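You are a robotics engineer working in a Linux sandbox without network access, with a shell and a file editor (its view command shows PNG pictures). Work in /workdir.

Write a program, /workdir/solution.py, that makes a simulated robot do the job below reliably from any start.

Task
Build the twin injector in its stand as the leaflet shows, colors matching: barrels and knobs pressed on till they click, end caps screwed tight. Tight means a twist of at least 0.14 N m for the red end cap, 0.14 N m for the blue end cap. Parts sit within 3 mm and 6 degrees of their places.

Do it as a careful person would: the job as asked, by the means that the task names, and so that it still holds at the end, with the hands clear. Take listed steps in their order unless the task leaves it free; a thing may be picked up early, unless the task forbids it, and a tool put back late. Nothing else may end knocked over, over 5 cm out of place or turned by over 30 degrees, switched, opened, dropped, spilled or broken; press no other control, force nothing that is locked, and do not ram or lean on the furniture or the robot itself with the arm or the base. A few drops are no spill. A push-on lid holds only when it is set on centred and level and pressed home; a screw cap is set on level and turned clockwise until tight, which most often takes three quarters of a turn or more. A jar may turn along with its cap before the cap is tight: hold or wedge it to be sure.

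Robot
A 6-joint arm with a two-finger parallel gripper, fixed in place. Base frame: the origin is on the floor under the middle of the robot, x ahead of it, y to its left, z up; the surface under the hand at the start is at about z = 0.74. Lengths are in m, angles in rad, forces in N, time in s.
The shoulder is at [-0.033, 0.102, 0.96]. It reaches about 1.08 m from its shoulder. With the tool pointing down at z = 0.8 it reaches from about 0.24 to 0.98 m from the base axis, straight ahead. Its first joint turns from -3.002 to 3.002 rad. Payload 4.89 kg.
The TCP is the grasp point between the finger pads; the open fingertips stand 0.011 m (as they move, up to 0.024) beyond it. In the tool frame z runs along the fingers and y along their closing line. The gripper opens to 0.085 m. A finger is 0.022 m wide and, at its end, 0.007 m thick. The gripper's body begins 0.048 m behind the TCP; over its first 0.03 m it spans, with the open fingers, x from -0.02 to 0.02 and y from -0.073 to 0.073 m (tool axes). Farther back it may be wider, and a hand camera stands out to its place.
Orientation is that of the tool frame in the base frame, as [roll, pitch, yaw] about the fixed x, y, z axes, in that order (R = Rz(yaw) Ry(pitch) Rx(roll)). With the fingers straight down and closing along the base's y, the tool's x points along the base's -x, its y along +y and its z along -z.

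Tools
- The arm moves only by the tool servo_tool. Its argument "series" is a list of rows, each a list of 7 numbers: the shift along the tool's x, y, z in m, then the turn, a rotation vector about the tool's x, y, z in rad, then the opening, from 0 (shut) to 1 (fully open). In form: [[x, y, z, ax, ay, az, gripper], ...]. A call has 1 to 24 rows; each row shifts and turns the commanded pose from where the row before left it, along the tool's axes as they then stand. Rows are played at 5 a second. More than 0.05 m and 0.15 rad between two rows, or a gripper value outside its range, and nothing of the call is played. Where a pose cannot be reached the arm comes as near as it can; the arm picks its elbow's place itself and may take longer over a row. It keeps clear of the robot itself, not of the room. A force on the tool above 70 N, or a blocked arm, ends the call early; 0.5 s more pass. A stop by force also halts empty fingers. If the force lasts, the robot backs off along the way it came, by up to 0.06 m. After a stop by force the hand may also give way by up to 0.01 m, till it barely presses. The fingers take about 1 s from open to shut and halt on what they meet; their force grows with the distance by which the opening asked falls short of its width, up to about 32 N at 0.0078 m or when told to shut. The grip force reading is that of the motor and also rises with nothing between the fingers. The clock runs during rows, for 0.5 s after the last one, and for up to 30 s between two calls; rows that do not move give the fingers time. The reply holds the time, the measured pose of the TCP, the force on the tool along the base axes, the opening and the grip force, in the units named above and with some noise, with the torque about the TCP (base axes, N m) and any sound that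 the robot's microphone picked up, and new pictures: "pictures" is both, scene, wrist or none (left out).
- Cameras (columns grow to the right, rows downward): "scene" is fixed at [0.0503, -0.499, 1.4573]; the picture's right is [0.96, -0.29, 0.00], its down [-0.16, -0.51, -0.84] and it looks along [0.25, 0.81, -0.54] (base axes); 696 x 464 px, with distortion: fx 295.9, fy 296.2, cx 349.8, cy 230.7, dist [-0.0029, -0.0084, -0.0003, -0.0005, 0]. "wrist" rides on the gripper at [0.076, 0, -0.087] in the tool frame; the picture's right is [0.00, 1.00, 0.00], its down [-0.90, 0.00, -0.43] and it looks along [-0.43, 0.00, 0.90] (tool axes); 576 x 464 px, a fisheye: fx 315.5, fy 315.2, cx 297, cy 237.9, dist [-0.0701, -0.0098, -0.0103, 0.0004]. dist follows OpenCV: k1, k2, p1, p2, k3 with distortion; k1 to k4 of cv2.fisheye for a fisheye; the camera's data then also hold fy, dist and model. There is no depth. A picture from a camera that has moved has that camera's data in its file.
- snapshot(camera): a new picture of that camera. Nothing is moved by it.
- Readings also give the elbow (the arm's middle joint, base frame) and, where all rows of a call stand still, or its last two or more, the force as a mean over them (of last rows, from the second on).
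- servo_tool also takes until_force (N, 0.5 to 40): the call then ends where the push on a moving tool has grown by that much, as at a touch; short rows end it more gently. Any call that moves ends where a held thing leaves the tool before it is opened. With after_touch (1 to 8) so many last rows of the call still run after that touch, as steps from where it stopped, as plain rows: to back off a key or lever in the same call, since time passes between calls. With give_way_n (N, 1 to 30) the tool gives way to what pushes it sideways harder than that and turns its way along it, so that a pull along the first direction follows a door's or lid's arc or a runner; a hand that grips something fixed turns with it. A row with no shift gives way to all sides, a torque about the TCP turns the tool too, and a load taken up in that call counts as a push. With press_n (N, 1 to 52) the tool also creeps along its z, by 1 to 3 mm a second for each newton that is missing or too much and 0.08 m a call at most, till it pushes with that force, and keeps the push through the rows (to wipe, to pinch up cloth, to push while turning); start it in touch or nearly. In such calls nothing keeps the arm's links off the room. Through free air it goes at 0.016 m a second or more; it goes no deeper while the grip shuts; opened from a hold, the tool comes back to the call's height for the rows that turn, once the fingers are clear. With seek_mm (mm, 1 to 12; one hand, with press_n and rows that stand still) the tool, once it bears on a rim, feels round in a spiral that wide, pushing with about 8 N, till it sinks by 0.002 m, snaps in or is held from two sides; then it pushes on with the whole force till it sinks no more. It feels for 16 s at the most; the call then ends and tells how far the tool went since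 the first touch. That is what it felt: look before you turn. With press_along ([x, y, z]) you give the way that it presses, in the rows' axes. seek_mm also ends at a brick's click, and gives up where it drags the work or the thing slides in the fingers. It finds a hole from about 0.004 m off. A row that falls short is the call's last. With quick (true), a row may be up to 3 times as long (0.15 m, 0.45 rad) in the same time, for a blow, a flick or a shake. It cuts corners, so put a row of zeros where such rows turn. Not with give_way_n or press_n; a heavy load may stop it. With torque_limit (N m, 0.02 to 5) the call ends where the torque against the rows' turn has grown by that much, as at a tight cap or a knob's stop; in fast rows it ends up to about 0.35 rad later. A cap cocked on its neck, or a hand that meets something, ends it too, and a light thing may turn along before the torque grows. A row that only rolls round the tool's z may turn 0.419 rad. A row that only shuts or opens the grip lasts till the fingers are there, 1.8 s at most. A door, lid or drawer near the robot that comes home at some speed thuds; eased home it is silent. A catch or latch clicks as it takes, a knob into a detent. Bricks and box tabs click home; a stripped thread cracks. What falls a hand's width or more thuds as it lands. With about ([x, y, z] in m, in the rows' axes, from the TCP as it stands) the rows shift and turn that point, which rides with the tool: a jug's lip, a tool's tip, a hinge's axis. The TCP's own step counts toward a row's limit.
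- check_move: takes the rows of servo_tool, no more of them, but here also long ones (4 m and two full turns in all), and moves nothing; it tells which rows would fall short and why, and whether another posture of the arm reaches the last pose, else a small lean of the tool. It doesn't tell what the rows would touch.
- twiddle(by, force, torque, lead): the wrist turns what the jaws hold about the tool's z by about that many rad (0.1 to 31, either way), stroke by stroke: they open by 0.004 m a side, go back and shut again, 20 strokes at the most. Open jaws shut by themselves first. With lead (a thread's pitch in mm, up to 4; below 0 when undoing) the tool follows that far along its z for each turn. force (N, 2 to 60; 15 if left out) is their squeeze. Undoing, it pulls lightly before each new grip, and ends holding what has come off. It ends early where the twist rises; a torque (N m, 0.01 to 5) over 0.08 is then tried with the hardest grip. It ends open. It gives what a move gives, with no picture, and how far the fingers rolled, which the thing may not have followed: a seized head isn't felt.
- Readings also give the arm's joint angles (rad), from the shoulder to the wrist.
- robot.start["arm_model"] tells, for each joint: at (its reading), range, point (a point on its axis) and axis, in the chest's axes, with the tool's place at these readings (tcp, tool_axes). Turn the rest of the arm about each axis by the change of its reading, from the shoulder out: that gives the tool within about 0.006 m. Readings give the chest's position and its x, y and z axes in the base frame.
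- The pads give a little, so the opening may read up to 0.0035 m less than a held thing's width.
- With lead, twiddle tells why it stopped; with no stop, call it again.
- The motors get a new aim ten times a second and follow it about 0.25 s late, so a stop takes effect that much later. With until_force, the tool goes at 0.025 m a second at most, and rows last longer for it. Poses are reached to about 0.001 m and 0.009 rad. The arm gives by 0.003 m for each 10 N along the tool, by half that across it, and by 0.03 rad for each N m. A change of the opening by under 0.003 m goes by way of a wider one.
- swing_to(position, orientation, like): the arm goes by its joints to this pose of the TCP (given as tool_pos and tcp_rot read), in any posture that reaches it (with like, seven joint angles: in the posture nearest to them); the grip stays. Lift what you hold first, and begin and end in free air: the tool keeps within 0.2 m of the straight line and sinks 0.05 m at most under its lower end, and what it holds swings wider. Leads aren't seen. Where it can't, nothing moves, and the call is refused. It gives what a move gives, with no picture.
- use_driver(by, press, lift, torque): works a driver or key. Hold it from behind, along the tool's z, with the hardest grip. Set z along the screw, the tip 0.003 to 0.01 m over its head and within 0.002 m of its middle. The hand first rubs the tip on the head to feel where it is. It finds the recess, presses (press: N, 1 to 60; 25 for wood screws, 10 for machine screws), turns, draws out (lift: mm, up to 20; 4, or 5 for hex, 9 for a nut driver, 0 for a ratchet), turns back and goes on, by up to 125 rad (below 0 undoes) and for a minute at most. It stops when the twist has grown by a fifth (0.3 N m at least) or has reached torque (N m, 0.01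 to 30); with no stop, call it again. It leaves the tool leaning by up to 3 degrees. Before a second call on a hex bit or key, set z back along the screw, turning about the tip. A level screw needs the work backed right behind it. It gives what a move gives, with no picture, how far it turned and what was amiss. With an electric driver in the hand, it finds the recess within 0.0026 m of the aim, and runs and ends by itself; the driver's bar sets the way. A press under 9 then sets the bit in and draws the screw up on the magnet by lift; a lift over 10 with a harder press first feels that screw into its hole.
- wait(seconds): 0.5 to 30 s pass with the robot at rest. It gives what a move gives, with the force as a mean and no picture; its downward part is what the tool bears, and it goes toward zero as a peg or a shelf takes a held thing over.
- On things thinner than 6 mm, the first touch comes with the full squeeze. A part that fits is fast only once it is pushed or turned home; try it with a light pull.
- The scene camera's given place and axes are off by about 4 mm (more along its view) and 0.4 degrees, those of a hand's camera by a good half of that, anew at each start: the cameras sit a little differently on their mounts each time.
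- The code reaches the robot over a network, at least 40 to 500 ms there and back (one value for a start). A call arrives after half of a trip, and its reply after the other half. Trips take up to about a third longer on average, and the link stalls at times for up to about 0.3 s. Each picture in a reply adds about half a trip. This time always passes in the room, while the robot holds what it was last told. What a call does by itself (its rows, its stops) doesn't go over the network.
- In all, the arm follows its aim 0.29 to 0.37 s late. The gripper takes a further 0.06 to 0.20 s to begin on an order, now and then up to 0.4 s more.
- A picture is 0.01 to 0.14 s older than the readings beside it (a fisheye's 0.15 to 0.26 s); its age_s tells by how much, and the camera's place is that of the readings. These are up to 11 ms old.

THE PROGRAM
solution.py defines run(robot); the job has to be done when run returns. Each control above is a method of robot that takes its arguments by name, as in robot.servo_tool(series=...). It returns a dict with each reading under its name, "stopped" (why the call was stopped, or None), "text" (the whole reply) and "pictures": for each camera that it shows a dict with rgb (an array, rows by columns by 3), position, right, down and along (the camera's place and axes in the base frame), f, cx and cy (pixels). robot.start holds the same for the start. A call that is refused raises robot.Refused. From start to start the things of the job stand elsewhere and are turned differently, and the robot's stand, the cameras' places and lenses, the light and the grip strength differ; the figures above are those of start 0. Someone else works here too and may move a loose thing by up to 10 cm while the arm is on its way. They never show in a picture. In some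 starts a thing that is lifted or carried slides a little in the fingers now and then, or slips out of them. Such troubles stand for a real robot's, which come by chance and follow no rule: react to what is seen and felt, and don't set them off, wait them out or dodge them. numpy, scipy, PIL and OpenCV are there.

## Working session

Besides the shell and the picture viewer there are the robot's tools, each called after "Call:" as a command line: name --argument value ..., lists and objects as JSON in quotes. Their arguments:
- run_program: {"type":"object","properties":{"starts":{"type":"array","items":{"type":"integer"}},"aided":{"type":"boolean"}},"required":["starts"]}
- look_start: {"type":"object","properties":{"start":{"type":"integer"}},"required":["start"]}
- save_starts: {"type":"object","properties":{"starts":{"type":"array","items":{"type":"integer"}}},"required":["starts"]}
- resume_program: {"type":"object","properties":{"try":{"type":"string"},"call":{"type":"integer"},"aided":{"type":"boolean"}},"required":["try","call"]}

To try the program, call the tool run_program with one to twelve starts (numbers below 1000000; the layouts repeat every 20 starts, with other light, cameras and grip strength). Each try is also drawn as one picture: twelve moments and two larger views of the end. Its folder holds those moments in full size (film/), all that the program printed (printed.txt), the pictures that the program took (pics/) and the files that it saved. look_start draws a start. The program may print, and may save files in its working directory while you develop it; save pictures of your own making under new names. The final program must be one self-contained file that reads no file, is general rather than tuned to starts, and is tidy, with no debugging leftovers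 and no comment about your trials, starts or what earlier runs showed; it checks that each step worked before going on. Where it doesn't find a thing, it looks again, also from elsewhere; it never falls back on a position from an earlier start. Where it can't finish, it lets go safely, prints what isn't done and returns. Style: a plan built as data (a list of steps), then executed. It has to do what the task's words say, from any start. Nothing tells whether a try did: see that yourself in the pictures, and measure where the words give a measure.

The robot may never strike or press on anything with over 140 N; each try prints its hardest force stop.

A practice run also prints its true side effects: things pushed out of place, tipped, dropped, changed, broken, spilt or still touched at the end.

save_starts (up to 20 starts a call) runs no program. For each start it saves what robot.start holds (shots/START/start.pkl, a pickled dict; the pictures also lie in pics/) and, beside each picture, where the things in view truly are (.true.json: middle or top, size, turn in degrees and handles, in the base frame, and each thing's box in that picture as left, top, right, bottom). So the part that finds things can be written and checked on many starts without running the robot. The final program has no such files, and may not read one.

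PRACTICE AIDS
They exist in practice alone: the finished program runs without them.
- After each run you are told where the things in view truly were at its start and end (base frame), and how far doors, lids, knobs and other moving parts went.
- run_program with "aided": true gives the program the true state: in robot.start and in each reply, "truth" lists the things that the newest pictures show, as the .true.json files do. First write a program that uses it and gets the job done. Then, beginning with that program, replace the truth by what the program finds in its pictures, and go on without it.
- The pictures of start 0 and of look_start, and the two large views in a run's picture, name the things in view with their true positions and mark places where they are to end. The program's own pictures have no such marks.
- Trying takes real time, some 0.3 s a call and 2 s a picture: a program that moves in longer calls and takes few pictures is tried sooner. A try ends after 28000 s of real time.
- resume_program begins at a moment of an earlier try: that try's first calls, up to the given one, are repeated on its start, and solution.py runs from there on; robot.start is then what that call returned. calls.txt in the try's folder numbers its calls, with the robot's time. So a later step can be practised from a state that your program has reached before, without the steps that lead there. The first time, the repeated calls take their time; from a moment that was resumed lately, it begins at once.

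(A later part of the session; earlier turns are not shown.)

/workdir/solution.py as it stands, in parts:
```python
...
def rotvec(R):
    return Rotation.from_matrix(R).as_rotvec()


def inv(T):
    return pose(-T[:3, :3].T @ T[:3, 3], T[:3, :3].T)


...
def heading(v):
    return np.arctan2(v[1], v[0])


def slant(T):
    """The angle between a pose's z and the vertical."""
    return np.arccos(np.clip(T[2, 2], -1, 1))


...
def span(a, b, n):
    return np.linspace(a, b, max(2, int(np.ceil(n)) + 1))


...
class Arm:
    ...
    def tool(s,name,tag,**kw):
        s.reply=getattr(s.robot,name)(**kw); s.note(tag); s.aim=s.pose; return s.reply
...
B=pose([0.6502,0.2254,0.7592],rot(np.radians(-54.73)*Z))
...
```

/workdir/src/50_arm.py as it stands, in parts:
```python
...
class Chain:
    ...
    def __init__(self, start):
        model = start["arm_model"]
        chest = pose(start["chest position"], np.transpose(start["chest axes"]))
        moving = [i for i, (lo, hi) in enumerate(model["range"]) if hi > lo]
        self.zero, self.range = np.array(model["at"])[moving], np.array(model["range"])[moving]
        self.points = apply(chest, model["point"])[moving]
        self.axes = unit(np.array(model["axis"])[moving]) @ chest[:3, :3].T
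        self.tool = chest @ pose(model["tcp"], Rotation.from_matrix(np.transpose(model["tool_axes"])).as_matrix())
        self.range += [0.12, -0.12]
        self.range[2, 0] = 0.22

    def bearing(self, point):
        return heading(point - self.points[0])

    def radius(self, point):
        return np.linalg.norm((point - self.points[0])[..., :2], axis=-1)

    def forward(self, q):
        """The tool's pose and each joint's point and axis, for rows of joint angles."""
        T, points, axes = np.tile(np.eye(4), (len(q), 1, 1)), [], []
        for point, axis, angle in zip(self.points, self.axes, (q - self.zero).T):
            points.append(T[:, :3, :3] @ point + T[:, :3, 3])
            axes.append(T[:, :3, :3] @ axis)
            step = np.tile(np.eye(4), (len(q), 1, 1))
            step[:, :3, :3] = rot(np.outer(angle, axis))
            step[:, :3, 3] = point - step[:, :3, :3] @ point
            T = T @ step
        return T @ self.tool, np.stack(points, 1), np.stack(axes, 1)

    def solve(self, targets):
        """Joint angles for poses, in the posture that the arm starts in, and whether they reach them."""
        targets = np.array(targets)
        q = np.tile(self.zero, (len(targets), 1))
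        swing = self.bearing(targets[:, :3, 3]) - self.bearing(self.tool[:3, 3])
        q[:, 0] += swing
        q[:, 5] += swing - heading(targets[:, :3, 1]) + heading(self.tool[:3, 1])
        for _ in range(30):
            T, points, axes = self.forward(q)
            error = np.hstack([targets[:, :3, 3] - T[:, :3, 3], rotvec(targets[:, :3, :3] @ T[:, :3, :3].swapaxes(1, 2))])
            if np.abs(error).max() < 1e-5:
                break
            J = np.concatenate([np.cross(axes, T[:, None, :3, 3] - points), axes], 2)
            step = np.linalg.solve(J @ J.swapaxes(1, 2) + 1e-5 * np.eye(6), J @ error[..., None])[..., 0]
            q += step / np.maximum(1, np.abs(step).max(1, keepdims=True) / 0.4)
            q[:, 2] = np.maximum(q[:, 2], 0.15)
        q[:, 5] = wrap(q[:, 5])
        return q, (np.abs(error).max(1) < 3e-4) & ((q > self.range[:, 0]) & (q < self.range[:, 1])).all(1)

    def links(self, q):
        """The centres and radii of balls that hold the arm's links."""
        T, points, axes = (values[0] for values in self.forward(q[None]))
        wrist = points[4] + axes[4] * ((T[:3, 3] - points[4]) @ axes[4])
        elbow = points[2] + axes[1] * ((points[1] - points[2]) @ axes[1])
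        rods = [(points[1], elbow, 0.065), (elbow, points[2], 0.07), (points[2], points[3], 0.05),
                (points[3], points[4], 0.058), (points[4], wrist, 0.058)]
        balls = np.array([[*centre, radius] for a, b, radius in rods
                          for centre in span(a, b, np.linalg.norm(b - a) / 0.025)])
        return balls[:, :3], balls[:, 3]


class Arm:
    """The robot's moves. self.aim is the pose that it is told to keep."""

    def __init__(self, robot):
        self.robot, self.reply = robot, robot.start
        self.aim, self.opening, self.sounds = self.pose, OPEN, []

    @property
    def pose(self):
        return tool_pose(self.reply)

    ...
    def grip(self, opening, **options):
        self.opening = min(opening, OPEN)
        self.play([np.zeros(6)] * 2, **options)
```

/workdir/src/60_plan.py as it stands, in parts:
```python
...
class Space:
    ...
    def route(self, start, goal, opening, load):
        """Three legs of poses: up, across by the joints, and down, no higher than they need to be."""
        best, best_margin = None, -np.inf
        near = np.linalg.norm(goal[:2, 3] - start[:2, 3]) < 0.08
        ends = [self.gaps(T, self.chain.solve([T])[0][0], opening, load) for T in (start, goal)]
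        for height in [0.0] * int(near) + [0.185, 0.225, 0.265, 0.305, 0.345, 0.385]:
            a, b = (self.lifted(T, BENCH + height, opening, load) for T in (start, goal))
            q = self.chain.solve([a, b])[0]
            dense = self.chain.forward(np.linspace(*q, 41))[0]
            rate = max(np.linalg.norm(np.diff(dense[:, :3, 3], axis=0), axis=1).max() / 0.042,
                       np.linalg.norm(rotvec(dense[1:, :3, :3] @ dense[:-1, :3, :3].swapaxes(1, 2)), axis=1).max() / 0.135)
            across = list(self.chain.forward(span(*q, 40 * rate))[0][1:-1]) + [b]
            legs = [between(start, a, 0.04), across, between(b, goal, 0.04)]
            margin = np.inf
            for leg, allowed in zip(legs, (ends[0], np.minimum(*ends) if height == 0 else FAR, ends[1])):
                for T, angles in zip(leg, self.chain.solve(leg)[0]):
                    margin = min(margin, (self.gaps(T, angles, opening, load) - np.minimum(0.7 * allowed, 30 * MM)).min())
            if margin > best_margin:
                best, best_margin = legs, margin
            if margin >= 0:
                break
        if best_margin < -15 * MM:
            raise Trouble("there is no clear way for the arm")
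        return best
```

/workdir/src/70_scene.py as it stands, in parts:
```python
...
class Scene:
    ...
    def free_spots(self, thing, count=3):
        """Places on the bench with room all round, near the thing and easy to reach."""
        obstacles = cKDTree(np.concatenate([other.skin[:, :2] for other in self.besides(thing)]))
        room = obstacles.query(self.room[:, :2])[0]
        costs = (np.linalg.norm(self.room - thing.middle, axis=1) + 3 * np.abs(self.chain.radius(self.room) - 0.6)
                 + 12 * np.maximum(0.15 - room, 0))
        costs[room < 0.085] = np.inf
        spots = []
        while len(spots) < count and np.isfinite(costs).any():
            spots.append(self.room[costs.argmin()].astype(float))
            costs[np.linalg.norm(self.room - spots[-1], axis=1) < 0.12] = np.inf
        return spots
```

View /workdir/v/a.png

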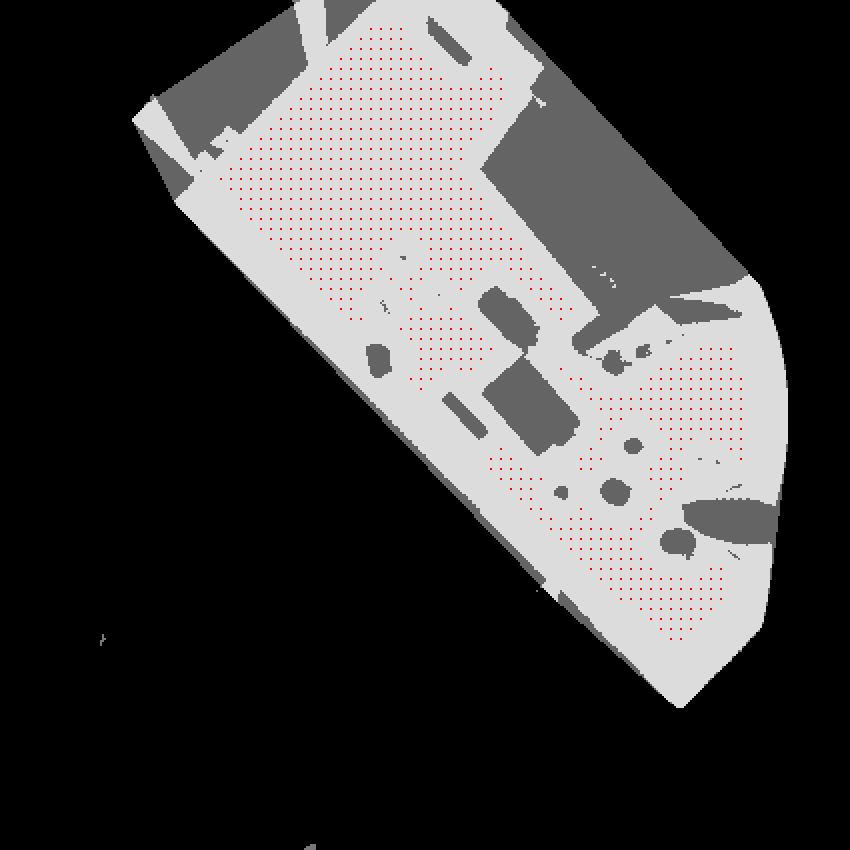

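```bash
cd /workdir && df -h . | tail -1; du -sh runs; ls runs/017_start11 runs/017_start11/pics | head -30; head -5 runs/017_start11/calls.txt; python3 - <<'E'
s=open('src/50_arm.py').read()
a=s.index("        self.range += [0.12"); b=s.index("    def bearing(")
s=s[:a]+'''        self.range += [0.12, -0.12]
        self.range[2, 0] = 0.22
        self.twists = np.array([pose(np.cross(p, a), np.cross(np.eye(3), a)) for p, a in zip(self.points, self.axes)])
        self.twists[:, 3, 3] = 0
        p, a = self.points, self.axes
        elbow, wrist = p[2] + a[1] * ((p[1] - p[2]) @ a[1]), p[4] + a[4] * ((self.tool[:3, 3] - p[4]) @ a[4])
        rods = [(1, p[1], elbow, 0.065), (1, elbow, p[2], 0.07), (2, p[2], p[3], 0.05),
                (3, p[3], p[4], 0.058), (4, p[4], wrist, 0.058)]
        self.balls = np.array([[link, radius, *centre, 1] for link, start, end, radius in rods
                               for centre in span(start, end, np.linalg.norm(end - start) / 0.025)])

'''+s[b:]
a=s.index("    def forward("); b=s.index("    def solve(")
s=s[:a]+'''    def frames(self, q):
        """How each link has moved since the start, for rows of joint angles."""
        angles = (q - self.zero)[..., None, None]
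        frames = np.eye(4) + np.sin(angles) * self.twists + (1 - np.cos(angles)) * (self.twists @ self.twists)
        for link in range(1, 6):
            frames[..., link, :, :] = frames[..., link - 1, :, :] @ frames[..., link, :, :]
        return frames

    def forward(self, q):
        return self.frames(q)[:, -1] @ self.tool

    def links(self, q):
        """The centres and radii of balls that hold the arm's links."""
        return (self.frames(q)[self.balls[:, 0].astype(int), :3] @ self.balls[:, 2:, None])[..., 0], self.balls[:, 1]

'''+s[b:]
a=s.index("    def links(self, q):",s.index("def solve")); b=s.index("class Arm:")
s=s[:a].rstrip()+"\n\n\n"+s[b:]
s=s.replace('''            T, points, axes = self.forward(q)
''','''            frames = self.frames(q)
            T = frames[:, -1] @ self.tool
''').replace('''            J = np.concatenate([np.cross(axes''','''            axes = (frames[..., :3, :3] @ self.axes[..., None])[..., 0]
            points = (frames[..., :3, :3] @ self.points[..., None])[..., 0] + frames[..., :3, 3]
            J = np.concatenate([np.cross(axes''').replace("for _ in range(30):","for _ in range(20):")
open('src/50_arm.py','w').write(s)
p=open('src/60_plan.py').read()
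p=p.replace("self.chain.forward(np.linspace(*q, 41))[0]","self.chain.forward(np.linspace(*q, 41))").replace("self.chain.forward(span(*q, 40 * rate))[0][1:-1]","self.chain.forward(span(*q, 40 * rate))[1:-1]")
open('src/60_plan.py','w').write(p)
c=open('src/70_scene.py').read()
c=c.replace('''        costs = (np.linalg.norm(self.room - thing.middle, axis=1) + 3 * np.abs(self.chain.radius(self.room) - 0.6)
                 + 12 * np.maximum(0.15 - room, 0))
''','''        costs = (0.5 * np.linalg.norm(self.room - thing.middle, axis=1) + 8 * np.maximum(0.15 - room, 0)
                 + 40 * (self.chain.radius(self.room) - 0.6) ** 2)
''')
open('src/70_scene.py','w').write(c)
E
cat > devtail.py <<'E'


# ---- development only
import pickle, time, traceback, json
np.set_printoptions(precision=1, suppress=True, linewidth=200)
_LOG, _OUT = [], []
def _say(*a):
    _OUT.append(f"[{len(_LOG)}] " + " ".join(str(x) for x in a))
def _p(T): return f"{T[:3,3]*1e3} t{np.degrees(slant(T)):.1f} y{np.degrees(heading(T[:3,0])):.1f}"
def _d(A, B):
    D = inv(B) @ A
    return f"d{(A[:3,3]-B[:3,3])*1e3} r{rotvec(A[:3,:3]@B[:3,:3].T)*1e3}"
def note(tag, *a):
    if isinstance(tag, Kind): return _say("  cand", tag.name, f"{a[0]:.2f} s{a[1].support:.2f} n{a[1].count}", _p(a[1].pose))
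    if tag in ("check", "target", "load", "built"): return _say(tag, a[0], f"s{a[1].support:.2f} n{a[1].count}", _d(a[1].pose, a[2]))
    if tag == "stand": return _say(tag, f"s{a[0].support:.2f} n{a[0].count}", _d(a[0].pose, a[1]), _p(a[0].pose))
    if tag == "found": return _say(tag, a[0], _p(a[1]))
    if tag == "transfer":
        t = a[2]
        return _say("== transfer", a[0], "final" if a[1] else "BENCH", t.hold.grip.point, f"h{t.hold.cost:.1f} c{t.cost:.1f}", "from", _p(t.source.part @ t.hold.tool), "to", _p(t.target.part @ t.hold.tool), round(t.source.opening*1e3), round(t.target.opening*1e3))
    _say(tag, *[np.round(x, 2) if isinstance(x, (float, list)) else x for x in a])
def _slim(r):
    r = dict(r); r.pop("text", None)
    if r.get("pictures"):
        r["pictures"] = {k: {**p, "rgb": cv2.imencode(".png", p["rgb"])[1].tobytes()} for k, p in r["pictures"].items() if k == "wrist"}
    return r
class _Spy:
    def __init__(s, robot): s.robot, s.start, s.Refused = robot, robot.start, robot.Refused
    def servo_tool(s, **kw):
        r = s.robot.servo_tool(**kw); _LOG.append((kw, _slim(r)))
        o = {k: v for k, v in kw.items() if k not in ("series", "pictures", "press_along")}
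        if o or r["stopped"] or "heard" in r or any(k.startswith("out of") for k in r):
            _say("     call", len(kw["series"]), o, np.array(r["tool_pos"])*1e3, "F", np.array(r["force"]), "Mz", r["moment"][2], "w", r["width"], (r["stopped"] or "")[:60], r.get("heard", ""), [v for k, v in r.items() if k.startswith("out of")] or "")
        return r
_run, _print = run, print
def print(*a): _say("PRINT", *a); _print(len(_LOG), *a)
def run(robot):
    t = time.process_time()
    try: _run(_Spy(robot))
    except Exception:
        _say(traceback.format_exc()); _print(traceback.format_exc()[-700:])
    finally:
        _print("calls", len(_LOG), "cpu", round(time.process_time() - t), "grip", max([r["grip_force"] for _, r in _LOG] + [0]))
        pickle.dump((_slim(robot.start), _LOG), open("log.pkl", "wb")); open("notes.txt", "w").write("\n".join(_OUT))
E
cat > mk.py <<'E'
import glob,sys,re
src=''.join(open(f).read() for f in sorted(glob.glob('/workdir/src/[0-9]*.py')))
if len(sys.argv)>1 and sys.argv[1]=='final':
    src=''.join(l for l in src.splitlines(True) if 'note(' not in l)
else:
    if len(sys.argv)>1: src+='\n\n'+open(sys.argv[1]).read()
    src+=open('/workdir/devtail.py').read()
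compile(src,'solution.py','exec'); open('/workdir/solution.py','w').write(src); print(len(src.splitlines()),'lines')
E
export OMP_NUM_THREADS=1 OPENBLAS_NUM_THREADS=1; python3 t_off.py 2 4 && python3 mk.py
```

```text
/dev/vda        252G  2.2G   80G   3% /
679M	runs
runs/017_start11:
calls.txt
film
film.png
log.pkl
pics
printed.txt
solution.py

runs/017_start11/pics:
320_wrist.json
320_wrist.png
322_wrist.json
322_wrist.png
323_wrist.json
323_wrist.png
324_wrist.json
324_wrist.png
328_wrist.json
328_wrist.png
332_wrist.json
332_wrist.png
336_wrist.json
336_wrist.png
340_wrist.json
340_wrist.png
342_wrist.json
342_wrist.png
345_wrist.json
345_wrist.png
1 1.0 s servo_tool
2 3.6 s servo_tool
3 5.4 s servo_tool
4 8.9 s servo_tool
5 12.6 s servo_tool
2 28s plunger[l7/7 g35/10 h0.3 c0.8 1s] blue cap>B[l22/22 g35/35 h1.2 c2.0 2s] knob[l0/0 g35/11 h0.0 c0.4 10s] knob[l15/15 g5/13 h1.3 c2.8 9s]
4 19s block>B[l37/52 g16/35 h2.2 c5.0 5s] block[l45/45 g17/5 h1.7 c5.5 4s] knob[l22/22 g35/11 h1.4 c2.2 2s]
1720 lines
```

Call:
run_program --starts '[11,8]' --aided true

```text
start 11: the program ran to its end; ended at 1352 s after 789 calls; force stops 0; side effects: none; picture: runs/018_start11/film.png
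truly, at the start (base frame, m): injector stand middle [0.649, 0.225, 0.766], turned -55.0 degrees; blending block middle [0.44, 0.102, 0.764], turned 156.0 degrees; plunger middle [0.613, -0.147, 0.817], turned -67.0 degrees; plunger middle [0.842, -0.199, 0.817], turned -123.0 degrees; gold yoke middle [0.716, -0.028, 0.746], turned -167.0 degrees; red barrel middle [0.514, 0.359, 0.799], turned 30.0 degrees; red end cap middle [0.607, -0.018, 0.749], turned -130.0 degrees; push-on knob middle [0.63, 0.06, 0.752], turned -67.0 degrees; blue barrel middle [0.483, 0.196, 0.799], turned 130.0 degrees; blue end cap middle [0.848, -0.031, 0.749], turned 44.0 degrees; push-on knob middle [0.745, 0.13, 0.752], turned -135.0 degrees
truly, at the end (base frame, m): injector stand middle [0.649, 0.226, 0.766], turned -55.0 degrees; red barrel middle [0.24, 0.56, 0.799], turned 60.0 degrees; barrel board middle [0.361, 0.318, 0.751], turned -45.0 degrees; seal carton middle [0.474, 0.813, 0.77], turned -45.0 degrees
111 red barrel: the red barrel does not go in
190 red barrel: the red barrel does not go in
255 red barrel: the red barrel does not go in
337 red barrel: the red barrel does not go in
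416 red barrel: the red barrel does not go in
481 red barrel: the red barrel does not go in
553 red barrel: the red barrel does not go in
630 red barrel: the red barrel does not go in
710 red barrel: the red barrel does not go in
779 red barrel: the red barrel does not go in
789 Not done: red barrel, blue barrel, plunger on the red side, plunger on the blue side, red cap, blue cap, yoke, knob on the red side, knob on the blue side
calls 789 cpu 82 grip 42.7

start 8: the program ran to its end; ended at 1571 s after 636 calls; force stops 0; side effects: none; picture: runs/018_start8/film.png
truly, at the start (base frame, m): injector stand middle [0.593, 0.106, 0.766], turned -131.0 degrees; blending block middle [0.506, 0.457, 0.764], turned -125.0 degrees; plunger middle [0.848, -0.266, 0.817], turned 77.0 degrees; plunger middle [0.818, -0.032, 0.817], turned -178.0 degrees; gold yoke middle [0.822, 0.107, 0.746], turned 106.0 degrees; red barrel middle [0.652, 0.362, 0.799], turned 73.0 degrees; red end cap middle [0.958, 0.0, 0.749], turned -73.0 degrees; push-on knob middle [0.759, -0.192, 0.752], turned 5.0 degrees; blue barrel middle [0.416, 0.109, 0.799], turned -129.0 degrees; blue end cap middle [0.787, -0.105, 0.749], turned -9.0 degrees; push-on knob middle [0.664, -0.059, 0.752], turned -54.0 degrees; barrel board middle [0.467, 0.283, 0.751], turned -45.0 degrees
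truly, at the end (base frame, m): injector stand middle [0.593, 0.106, 0.766], turned -131.0 degrees; blending block middle [0.593, 0.106, 0.784], turned -131.0 degrees; plunger middle [0.57, 0.079, 0.892], turned 159.0 degrees; gold yoke middle [0.593, 0.107, 0.955], turned -131.0 degrees; red barrel middle [0.617, 0.134, 0.853], turned 21.0 degrees; red end cap middle [0.617, 0.134, 0.91], turned -94.0 degrees; push-on knob middle [0.617, 0.133, 0.973], turned 83.0 degrees; blue barrel middle [0.57, 0.079, 0.853], turned -136.0 degrees; blue end cap middle [0.57, 0.079, 0.91], turned -29.0 degrees
108 plunger on the red side: stopped in row 7: the held thing left the tool; the commanded pose is now the measured one
144 plunger on the blue side: stopped in row 7: the held thing left the tool; the commanded pose is now the measured one
324 knob on the red side: stopped in row 10: the held thing left the tool; the commanded pose is now the measured one
403 knob on the blue side: the knob is not in sight
431 knob on the blue side: the knob is not in sight
459 knob on the blue side: the knob is not in sight
487 knob on the blue side: the knob is not in sight
515 knob on the blue side: the knob is not in sight
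543 knob on the blue side: the knob is not in sight
571 knob on the blue side: the knob is not in sight
599 knob on the blue side: the knob is not in sight
627 knob on the blue side: the knob is not in sight
636 Not done: knob on the blue side
calls 636 cpu 280 grip 34.4
```

```bash
cd /workdir; ls; ls runs | tail -5; wc -l src/*.py
```

```text
cal.pkl
cal1.py
cam.py
col1.py
data.py
dev.py
devtail.py
dump.py
ex
ex1.py
lay
lib0.py
lib1.py
meas.py
mk.py
mkex.py
mont.py
pics
runs
shots
show.py
solution.py
src
src_old
start0
t1.py
t_board.py
t_cal.py
t_close.py
t_det.py
t_dim.py
t_fit.py
t_hand.py
t_leaf.py
t_off.py
t_plan.py
v
015_start11
016_start11
017_start11
018_start11
018_start8
  245 src/10_geometry.py
   67 src/20_shapes.py
   42 src/25_kinds.py
  276 src/30_vision.py
  179 src/40_search.py
  160 src/50_arm.py
  163 src/60_plan.py
  140 src/70_scene.py
  404 src/80_job.py
 1676 total
```

```bash
cd /workdir; cat src/50_arm.py src/80_job.py
```

```text
# ---------------------------------------------------------------- the arm

OPEN = 0.085
GIVE = 0.3 * MM


class Trouble(Exception):
    """Something went otherwise than planned."""


class Chain:
    """The arm's joints: which poses they reach, and where the links then are."""

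    def __init__(self, start):
        model = start["arm_model"]
        chest = pose(start["chest position"], np.transpose(start["chest axes"]))
        moving = [i for i, (lo, hi) in enumerate(model["range"]) if hi > lo]
        self.zero, self.range = np.array(model["at"])[moving], np.array(model["range"])[moving]
        self.points = apply(chest, model["point"])[moving]
        self.axes = unit(np.array(model["axis"])[moving]) @ chest[:3, :3].T
        self.tool = chest @ pose(model["tcp"], Rotation.from_matrix(np.transpose(model["tool_axes"])).as_matrix())
        self.range += [0.12, -0.12]
        self.range[2, 0] = 0.22
        self.twists = np.array([pose(np.cross(p, a), np.cross(np.eye(3), a)) for p, a in zip(self.points, self.axes)])
        self.twists[:, 3, 3] = 0
        p, a = self.points, self.axes
        elbow, wrist = p[2] + a[1] * ((p[1] - p[2]) @ a[1]), p[4] + a[4] * ((self.tool[:3, 3] - p[4]) @ a[4])
        rods = [(1, p[1], elbow, 0.065), (1, elbow, p[2], 0.07), (2, p[2], p[3], 0.05),
                (3, p[3], p[4], 0.058), (4, p[4], wrist, 0.058)]
        self.balls = np.array([[link, radius, *centre, 1] for link, start, end, radius in rods
                               for centre in span(start, end, np.linalg.norm(end - start) / 0.025)])

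    def bearing(self, point):
        return heading(point - self.points[0])

    def radius(self, point):
        return np.linalg.norm((point - self.points[0])[..., :2], axis=-1)

    def frames(self, q):
        """How each link has moved since the start, for rows of joint angles."""
        angles = (q - self.zero)[..., None, None]
        frames = np.eye(4) + np.sin(angles) * self.twists + (1 - np.cos(angles)) * (self.twists @ self.twists)
        for link in range(1, 6):
            frames[..., link, :, :] = frames[..., link - 1, :, :] @ frames[..., link, :, :]
        return frames

    def forward(self, q):
        return self.frames(q)[:, -1] @ self.tool

    def links(self, q):
        """The centres and radii of balls that hold the arm's links."""
        return (self.frames(q)[self.balls[:, 0].astype(int), :3] @ self.balls[:, 2:, None])[..., 0], self.balls[:, 1]

    def solve(self, targets):
        """Joint angles for poses, in the posture that the arm starts in, and whether they reach them."""
        targets = np.array(targets)
        q = np.tile(self.zero, (len(targets), 1))
        swing = self.bearing(targets[:, :3, 3]) - self.bearing(self.tool[:3, 3])
        q[:, 0] += swing
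        q[:, 5] += swing - heading(targets[:, :3, 1]) + heading(self.tool[:3, 1])
        for _ in range(20):
            frames = self.frames(q)
            T = frames[:, -1] @ self.tool
            error = np.hstack([targets[:, :3, 3] - T[:, :3, 3], rotvec(targets[:, :3, :3] @ T[:, :3, :3].swapaxes(1, 2))])
            if np.abs(error).max() < 1e-5:
                break
            axes = (frames[..., :3, :3] @ self.axes[..., None])[..., 0]
            points = (frames[..., :3, :3] @ self.points[..., None])[..., 0] + frames[..., :3, 3]
            J = np.concatenate([np.cross(axes, T[:, None, :3, 3] - points), axes], 2)
            step = np.linalg.solve(J @ J.swapaxes(1, 2) + 1e-5 * np.eye(6), J @ error[..., None])[..., 0]
            q += step / np.maximum(1, np.abs(step).max(1, keepdims=True) / 0.4)
            q[:, 2] = np.maximum(q[:, 2], 0.15)
        q[:, 5] = wrap(q[:, 5])
        return q, (np.abs(error).max(1) < 3e-4) & ((q > self.range[:, 0]) & (q < self.range[:, 1])).all(1)


class Arm:
    """The robot's moves. self.aim is the pose that it is told to keep."""

    def __init__(self, robot):
        self.robot, self.reply = robot, robot.start
        self.aim, self.opening, self.sounds = self.pose, OPEN, []

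    @property
    def pose(self):
        return tool_pose(self.reply)

    @property
    def force(self):
        return np.array(self.reply.get("mean force", self.reply["force"]))

    def play(self, rows, **options):
        """Plays rows; tells whether a touch or twist that was asked for ended them."""
        series = [[*map(float, row), float(self.opening / OPEN)] for row in rows]
        self.reply = self.robot.servo_tool(series=series, **options)
        if "heard" in self.reply:
            self.sounds.append(str(self.reply["heard"]))
        stopped = self.reply["stopped"]
        short = [f"{key}: {value}" for key, value in self.reply.items() if key.startswith("out of reach")]
        if short or stopped and "asked" not in stopped:
            self.aim = self.pose
            raise Trouble(stopped or short[0])
        return bool(stopped)

    def follow(self, poses, still=0, pictures="none", **options):
        steps = [inv(a) @ b for a, b in zip([self.aim] + poses, poses)]
        rows = [np.r_[step[:3, 3], rotvec(step[:3, :3])] for step in steps] + [np.zeros(6)] * still
        for first in range(0, len(rows), 24):
            if self.play(rows[first:first + 24], pictures=pictures if first + 24 >= len(rows) else "none", **options):
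                return True
        self.aim = poses[-1] if poses else self.aim
        if still >= 2 and np.linalg.norm(self.force) < 5 and not options:
            shift, turn = self.pose[:3, 3] - self.aim[:3, 3], rotvec(self.pose[:3, :3] @ self.aim[:3, :3].T)
            self.aim = pose(self.aim[:3, 3] + shift - shift.clip(-0.7 * MM, 0.7 * MM),
                            rot(turn - turn.clip(-0.006, 0.006)) @ self.aim[:3, :3])
        return False

    def move(self, T, step=0.04, **options):
        return self.follow(between(self.aim, T, step), **options)

    def rise(self, by, **options):
        return self.move(shifted(self.aim, by * Z), **options)

    def lower(self, by, force):
        """Goes down gently; tells whether a touch ended it."""
        drop = self.aim[2, 3] - self.pose[2, 3]
        touched = self.rise(-by, step=4 * MM, until_force=force)
        if touched:
            self.aim = shifted(self.aim, (self.pose[2, 3] + drop - self.aim[2, 3]) * Z)
        return touched

    def centre(self, T, point=np.zeros(3)):
        """Goes to T, and nudges sideways till a point of the tool is where it should be."""
        self.move(T, still=2)
        for attempt in range(5):
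            miss = (apply(T, point) - apply(self.pose, point)) * [1, 1, 0]
            if np.linalg.norm(miss) < (0.45 + 0.06 * attempt) * MM:
                break
            self.move(pose(self.aim[:3, 3] + 0.7 * miss, T[:3, :3]))

    def press(self, force, rows=8, roll=0.0, **options):
        """Pushes straight down, rolling about the tool's z by so much in each row."""
        along = [float(c) for c in -self.aim[2, :3]]
        self.aim = self.aim @ pose(R=rot(rows * roll * Z))
        stopped = self.play([[0, 0, 0, 0, 0, roll]] * rows, press_n=float(force), press_along=along, **options)
        depth = self.pose[2, 3] - GIVE * max(0.0, self.reply["force"][2])
        self.aim = self.pose if stopped else shifted(self.aim, (depth - self.aim[2, 3]) * Z)
        return stopped

    def ease(self):
        """Backs off till the tool no longer pushes."""
        for _ in range(3):
            if self.force[2] > 1.5:
                self.rise(GIVE * self.force[2])

    def grip(self, opening, **options):
        self.opening = min(opening, OPEN)
        self.play([np.zeros(6)] * 2, **options)


# ---------------------------------------------------------------- the job

@dataclass(frozen=True)
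class Step:
    """A part and its place in mm: x along the stand, and the heights of its underside when seated and at the entry.

    lean: how far the tool may lean as it sets the part in (degrees). finish: what makes the part fast.
    """
    part: str
    x: float
    seat: float
    entry: float
    lean: float
    finish: str = ""

    def __str__(self):
        return self.part + (f" on the {'red' if self.x < 0 else 'blue'} side" if self.part in ("plunger", "knob") else "")


PLAN = [
    Step("block", 0, 20, 36, 50),
    Step("red barrel", -PITCH, 54, 68, 16, "click"),
    Step("blue barrel", PITCH, 54, 68, 16, "click"),
    Step("plunger", -PITCH, 74, 173, 24),
    Step("plunger", PITCH, 74, 173, 24),
    Step("red cap", -PITCH, 161, 229, 16, "screw"),
    Step("blue cap", PITCH, 161, 229, 16, "screw"),
    Step("yoke", 0, 209, 229, 31),
    Step("knob", -PITCH, 221, 229, 31, "click"),
    Step("knob", PITCH, 221, 229, 31, "click")]

THREAD = 4.5 * MM
TIGHT = 0.14
ROLL_RANGE = 2.75
IN_HAND = np.array([3 * MM, 0.3 * MM, 3 * MM, 0.002, 0.04, 0.002])
ON_ITS_FEET = np.array([4 * MM, 4 * MM, 0.05 * MM, 0.0005, 0.0005, 0.05])


@dataclass
class Load:
    """The held part, with its pose in the tool frame."""
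    kind: Kind
    hold: Hold
    pose: np.ndarray

    @property
    def shape(self):
        return self.kind.shape

    @property
    def width(self):
        return self.hold.grip.width * MM

    @property
    def pinch(self):
        return np.array(self.hold.grip.point) * MM


class Job(Scene):

    # ------------------------------------------------------------ what stands where

    def stand(self):
        """The stand, with all that is built on it so far."""
        if not self.named("stand"):
            self.seek()
        if not self.named("stand"):
            raise Trouble("the stand is not in sight")
        return self.named("stand")[0]

    def seat(self, step):
        return self.stand().pose @ pose(np.array([step.x, 0, step.seat]) * MM)

    def measure_stand(self, view):
        stand = self.stand()
        result = fit(stand.shape, stand.pose, [view], ON_ITS_FEET, blockers(self.besides(stand), stand.pose))
        note("stand", result, stand.pose)
        if result.support < SEEN:
            self.lose(stand)
            self.seek(stand.middle)
        else:
            stand.pose = result.pose
        return result.support >= SEEN and stand.shape.apart(stand.pose, result.pose) < 3 * MM

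    # ------------------------------------------------------------ choosing what to do with a part

    def into_stand(self, thing, step):
        turns = 36 if thing.kind.round else 2 if thing.shape is YOKE else 1
        top = self.stand().pose[2, 3] + step.entry * MM
        return self.space(thing).transfer(thing, spun(self.seat(step), turns), top, np.radians(step.lean))

    def onto_bench(self, thing):
        """A way to set a thing down where there is room, nearer to upright if it can be."""
        rests = thing.kind.rests
        now = max(rests, key=lambda rest: rest[0] @ thing.pose[2, :3])[1]
        space, spots = self.space(thing), self.free_spots(thing)
        for lifts in sorted({max(now - 1, 0), now}):
            places = [pose(spot, rot(yaw * Z)) @ resting(thing.shape, up) for spot in spots
                      for up, rank in rests if rank == lifts and steady(thing.shape, up)
                      for yaw in np.radians(np.arange(0, 360, 20))]
            transfer = places and space.transfer(thing, places)
            if transfer:
                return transfer
        return None

    def choose(self, step):
        """The next move for a step, and whether it takes the part into the stand."""
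        if not self.named(step.part):
            self.seek()
        for final in (True, False):
            transfers = [self.into_stand(t, step) if final else self.onto_bench(t) for t in self.named(step.part)]
            if any(transfers):
                return min(filter(None, transfers), key=lambda transfer: transfer.cost), final
        raise Trouble(f"the {step.part} is not in {'reach' if self.named(step.part) else 'sight'}")

    # ------------------------------------------------------------ taking a part

    def still_there(self, transfer, view):
        """Checks the thing and its neighbours in a view; tells whether the transfer still holds."""
        thing, before, count = transfer.thing, transfer.thing.pose, len(self.things)
        self.check([t for t in self.besides(thing) if t.shape.gap(t.pose, thing.skin) < FAR or
                    np.linalg.norm(t.middle - thing.middle) < 0.17], [view])
        result = fit(thing.shape, before, [view], ON_BENCH, blockers(self.besides(thing), before))
        note("target", thing.kind.name, result, before)
        if result.support < SEEN:
            self.lose(thing)
        if len(self.things) < count:
            self.seek(thing.middle)
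            return False
        thing.pose = result.pose
        transfer.source.part = result.pose @ inv(before) @ transfer.source.part
        return thing.shape.apart(before, result.pose) < 5 * MM or thing.kind.round and np.linalg.norm(
            apply(before, thing.shape.middle) - thing.middle) < 4 * MM

    def take(self, transfer):
        """Picks the thing up; tells whether it was where the transfer has it."""
        arm, thing, hold, source = self.arm, transfer.thing, transfer.hold, transfer.source
        over = shifted(source.part @ hold.tool, source.rise * Z)
        high = self.space().lifted(over, BENCH + 0.185, OPEN, None)
        for T in ([high] if high[2, 3] > over[2, 3] + 0.04 else []) + [over]:
            if not self.still_there(transfer, self.look(T, source.opening)):
                return False
        grasp = source.part @ hold.tool
        arm.move(shifted(grasp, source.rise * Z))
        if arm.lower(source.rise - 2 * MM, 6):
            raise Trouble(f"the fingers met something on their way to the {thing.kind.name}")
        arm.centre(grasp, apply(inv(hold.tool), np.array(hold.grip.point) * MM))
        arm.grip(0)
        if abs(arm.reply["width"] - hold.grip.width * MM) > 4 * MM:
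            arm.grip(source.opening)
            raise Trouble(f"the fingers did not close on the {thing.kind.name}")
        self.things = self.besides(thing)
        self.load = Load(thing.kind, hold, inv(hold.tool))
        slip = apply(inv(arm.pose) @ source.part, self.load.pinch) - apply(self.load.pose, self.load.pinch)
        self.load.pose = turned(shifted(self.load.pose, slip * [1, 0, 1]),
                                rotvec(arm.pose[:3, :3].T @ grasp[:3, :3]) * Y, apply(self.load.pose, self.load.pinch))
        arm.rise(source.rise, step=0.015, still=2, pictures="wrist")
        self.check_load(View(arm.reply, self.optics))
        return True

    def holding(self):
        return abs(self.arm.reply["width"] - self.load.width) < 4 * MM

    def check_load(self, view):
        """Follows a part that has slid or turned in the fingers."""
        load, tool = self.load, view.tool
        if not self.holding():
            raise Trouble(f"the {load.kind.name} is no longer in the fingers")

        def fit_from(drop, pitch):
            T = tool @ load.pose
            T = shifted(turned(T, pitch * tool[:3, 1], apply(T, load.pinch)), -drop * Z)
            return fit(load.shape, T, [view], IN_HAND, reaches=(8, 4, 3), pivot=load.pinch, axes=tool[:3, :3])

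        result = fit_from(0, 0)
        if result.support < 0.5:
            others = [fit_from(drop * MM, pitch) for drop in (-5, 0, 5, 10, 16) for pitch in (-0.3, -0.15, 0, 0.15, 0.3)]
            best = max(others, key=lambda other: other.support)
            result = best if best.support > result.support + 0.1 else result
        seen = inv(tool) @ result.pose
        note("load", load.kind.name, Fit(seen, result.support, result.count), load.pose)
        if result.support > SEEN and load.shape.apart(seen, load.pose) > 1.8 * MM:
            load.pose = seen

    # ------------------------------------------------------------ letting go of it

    def release(self, stance):
        self.arm.ease()
        self.arm.grip(stance.opening)
        self.load = None
        self.arm.rise(stance.rise, step=0.02, still=2, pictures="wrist")
        return View(self.arm.reply, self.optics)

    def set_down(self, stance):
        """Sets the held part on the bench."""
        load = self.load
        self.check_load(self.look(shifted(stance.part @ inv(load.pose), stance.rise * Z)))
        self.arm.move(shifted(stance.part @ inv(load.pose), 20 * MM * Z), step=0.02, still=2)
        self.arm.lower(30 * MM, 3)
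        self.arm.follow([], still=2)
        self.things.append(Thing(load.kind, self.arm.pose @ load.pose))
        self.check(self.things[-1:], [self.release(stance)])

    def put_back(self):
        """Gets rid of the held part where there is room."""
        load = self.load
        thing = Thing(load.kind, self.arm.pose @ load.pose)
        hold = Hold(load.hold.grip, inv(load.pose), 0.0)
        space, spots = self.space(), self.free_spots(thing)
        for up, _ in sorted(load.kind.rests, key=lambda rest: (not steady(load.shape, rest[0]), rest[1])):
            places = [T for spot in spots for T in (pose(spot, rot(yaw * Z)) @ resting(load.shape, up)
                                                    for yaw in np.radians(np.arange(0, 360, 20)))]
            stance = places and space.stance(load.shape, hold, places)
            if stance:
                return self.set_down(stance)
        raise Trouble(f"there is no room to set the {load.kind.name} down")

    # ------------------------------------------------------------ building it in

    def short_of(self, seat):
        """How far the held part still stands above a seat."""
        return (self.arm.pose @ self.load.pose)[2, 3] - seat[2, 3]

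    def sink(self, seat, slack):
        """Lowers the held part till it is within slack of its seat or goes no farther."""
        for _ in range(6):
            before = self.short_of(seat)
            if before > slack + 3 * MM:
                self.arm.lower(before - slack, 4)
            self.arm.press(5)
            if before - self.short_of(seat) < 0.7 * MM or self.short_of(seat) < 0.7 * MM:
                break
            self.arm.ease()
        note("sink", self.short_of(seat) * 1e3)
        return self.short_of(seat) < slack + 2 * MM

    def insert(self, step, transfer):
        """Brings the held part to its place and sets it in; returns the stance at which it is held there."""
        arm, load, stance = self.arm, self.load, transfer.target
        spin = inv(self.seat(step)) @ stance.part
        slack = {"screw": THREAD, "click": 4 * MM}.get(step.finish, 0.0)
        entry = (step.entry - step.seat + 3) * MM
        for aside in [(0, 0), (0, 0), (1.5, 0), (-1.5, 0), (0, 1.5), (0, -1.5)]:
            for _ in range(3):
                view = self.look(shifted(self.seat(step) @ spin @ inv(load.pose), (entry + 22 * MM) * Z))
                self.check_load(view)
                if self.measure_stand(view.past(load)):
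                    break
            seat = self.seat(step) @ spin
            stance = self.space().stance(load.shape, Hold(load.hold.grip, inv(load.pose), 0.0), [seat],
                                         seat[2, 3] + entry, np.radians(step.lean + 20))
            if not stance:
                raise Trouble(f"the {step.part} cannot be set in as it is held")
            goal = shifted(seat @ inv(load.pose), np.r_[aside, 0] * MM)
            arm.centre(shifted(goal, entry * Z), load.pose[:3, 3])
            arm.sounds.clear()
            if self.sink(seat, slack):
                return stance
            arm.move(shifted(arm.aim, (entry + 22 * MM - self.short_of(seat)) * Z), step=0.01)
        raise Trouble(f"the {step.part} does not go in")

    def click(self, step):
        """Presses the held part on, harder and harder, till it clicks."""
        for force in (10, 15, 19, 22, 26, 31, 37):
            if self.arm.sounds:
                return
            self.arm.press(force)
        if not self.arm.sounds:
            raise Trouble(f"the {step.part} did not click")

    def screw(self, step, stance):
        """Turns the cap down stroke by stroke, then twists it tight while a push keeps the barrel from turning."""
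        arm, grip = self.arm, KINDS[step.part].grips[0]
        centre = self.seat(step)[:3, 3] + (grip.point[2] - grip.depth + 1.5) * MM * Z + fingertip(grip.width * MM) * Z
        opening = grip.width * MM + 9 * MM
        rolls = np.arange(-ROLL_RANGE, ROLL_RANGE + 0.01, 0.25)
        poses = [pose(centre, hand_axes(self.chain.bearing(centre) - roll)) for roll in rolls]
        q, reached = self.chain.solve(poses)
        space = self.space()
        free, count = ndimage.label([ok and space.gaps(T, angles, opening).min() > 2 * MM
                                     for T, angles, ok in zip(poses, q, reached)])
        arc = np.flatnonzero(free == np.bincount(free, free > 0).argmax())
        if not count or len(arc) < 6:
            raise Trouble(f"there is no room to turn the {step.part}")
        first, last = q[arc[[0, -1]], 5]

        def room():
            return last - arm.reply["joint angles"][-1]

        def regrip():
            arm.ease()
            arm.grip(opening)
            back = room() - (last - first)
            strokes = int(abs(back) / 0.4) + 1
            arm.follow([arm.aim @ pose(R=rot(back * i / strokes * Z)) for i in range(1, strokes + 1)])
            arm.centre(poses[arc[0]])
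            arm.grip(0)

        if np.linalg.norm((arm.pose[:3, 3] - centre)[:2]) > 1.3 * MM or slant(arm.pose) < np.pi - 0.025:
            regrip()
        turn = 0.0
        while turn < 45:
            if not 0.9 < room() < last - first + 0.1:
                regrip()
            before = room()
            rows = int(min(before, 4.8) / 0.2)
            stopped = arm.press(4, rows, 0.2, torque_limit=0.10)
            turn += before - room()
            note("turn", turn, stopped)
            if stopped:
                if room() < 0.9:
                    regrip()
                for force in (13, 16, 20):
                    arm.press(force)
                    twists = []
                    for _ in range(4):
                        arm.press(force, 4, 0.05)
                        twists.append(arm.reply["moment"][2])
                    note("twists", force, twists)
                    if np.mean(twists[1:]) > TIGHT + 0.04:
                        return
                    if np.mean(twists[1:]) < 0.1:
                        break
                    if room() < 0.9:
                        regrip()
        raise Trouble(f"the {step.part} does not get tight")

    def build_in(self, step, transfer):
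        stance, kind = self.insert(step, transfer), self.load.kind
        if step.finish == "click":
            self.click(step)
        elif step.finish == "screw":
            self.screw(step, stance)
            stance.opening = min(stance.opening, self.load.width + 9 * MM)
        view, stand = self.release(stance), self.stand()
        place = np.array([step.x, 0, step.seat]) * MM
        whole = Shape(*stand.shape.solids, *(solid.moved(place) for solid in kind.shape.solids))
        result = fit(kind.shape, self.seat(step), [view], np.array([1, 1, 1, 2, 2, 5]) * MM,
                     [(stand.shape, stand.pose)], reaches=(5, 3))
        note("built", step.part, result, self.seat(step))
        stand.kind = Kind("stand", whole, stand.kind.rests)
        self.measure_stand(view)

    def recover(self):
        """Frees the hand and lifts it clear."""
        arm = self.arm
        arm.follow([], still=3)
        if self.load and not self.holding():
            kind, where, self.load = self.load.kind, apply(arm.pose @ self.load.pose, self.load.shape.middle), None
            self.wanted.append(kind)
            self.rise_clear()
            self.seek(np.r_[where[:2], BENCH])
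        else:
            where = arm.pose[:3, 3]
            self.rise_clear()
            if self.load:
                self.put_back()
            else:
                views = self.views(self.round_about(np.r_[where[:2], BENCH]))
                self.check([t for t in self.things if np.linalg.norm((t.middle - where)[:2]) < 0.25], views)
                self.discover(Volume(views, where, 0.3), views)

    def rise_clear(self):
        """Goes straight up till the hand and its load are above what is near."""
        width = round(self.arm.reply["width"], 3)
        near = [t.shape.highest(t.pose) for t in self.things if np.linalg.norm((t.middle - self.arm.pose[:3, 3])[:2]) < 0.12]
        top = self.space().lifted(self.arm.aim, max(near + [BENCH + 0.05]) + 0.025, width, self.load)
        self.arm.move(top, step=0.015)

    def do(self, step):
        """Carries out a step, trying again where something goes wrong; tells whether it is done."""
        for _ in range(10):
            try:
                transfer, final = self.choose(step)
                note("transfer", step.part, final, transfer)
                if not self.take(transfer):
                    continue
                if final:
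                    self.build_in(step, transfer)
                    return True
                self.set_down(transfer.target)
            except Trouble as trouble:
                print(f"{step}: {trouble}")
                self.recover()
        return False


def steady(shape, up):
    """The block is not left balanced on its nozzle."""
    return shape is not BLOCK or (up[2] < 1 and abs(up[1]) in (0, 1))


def run(robot):
    job, left = Job(robot), list(PLAN)
    try:
        job.survey()
        while left and job.do(left[0]):
            left.pop(0)
    except (Trouble, robot.Refused) as trouble:
        print(f"Giving up: {trouble}")
    job.rise_clear()
    print("Not done: " + ", ".join(map(str, left)) if left else "The injector is built.")
```

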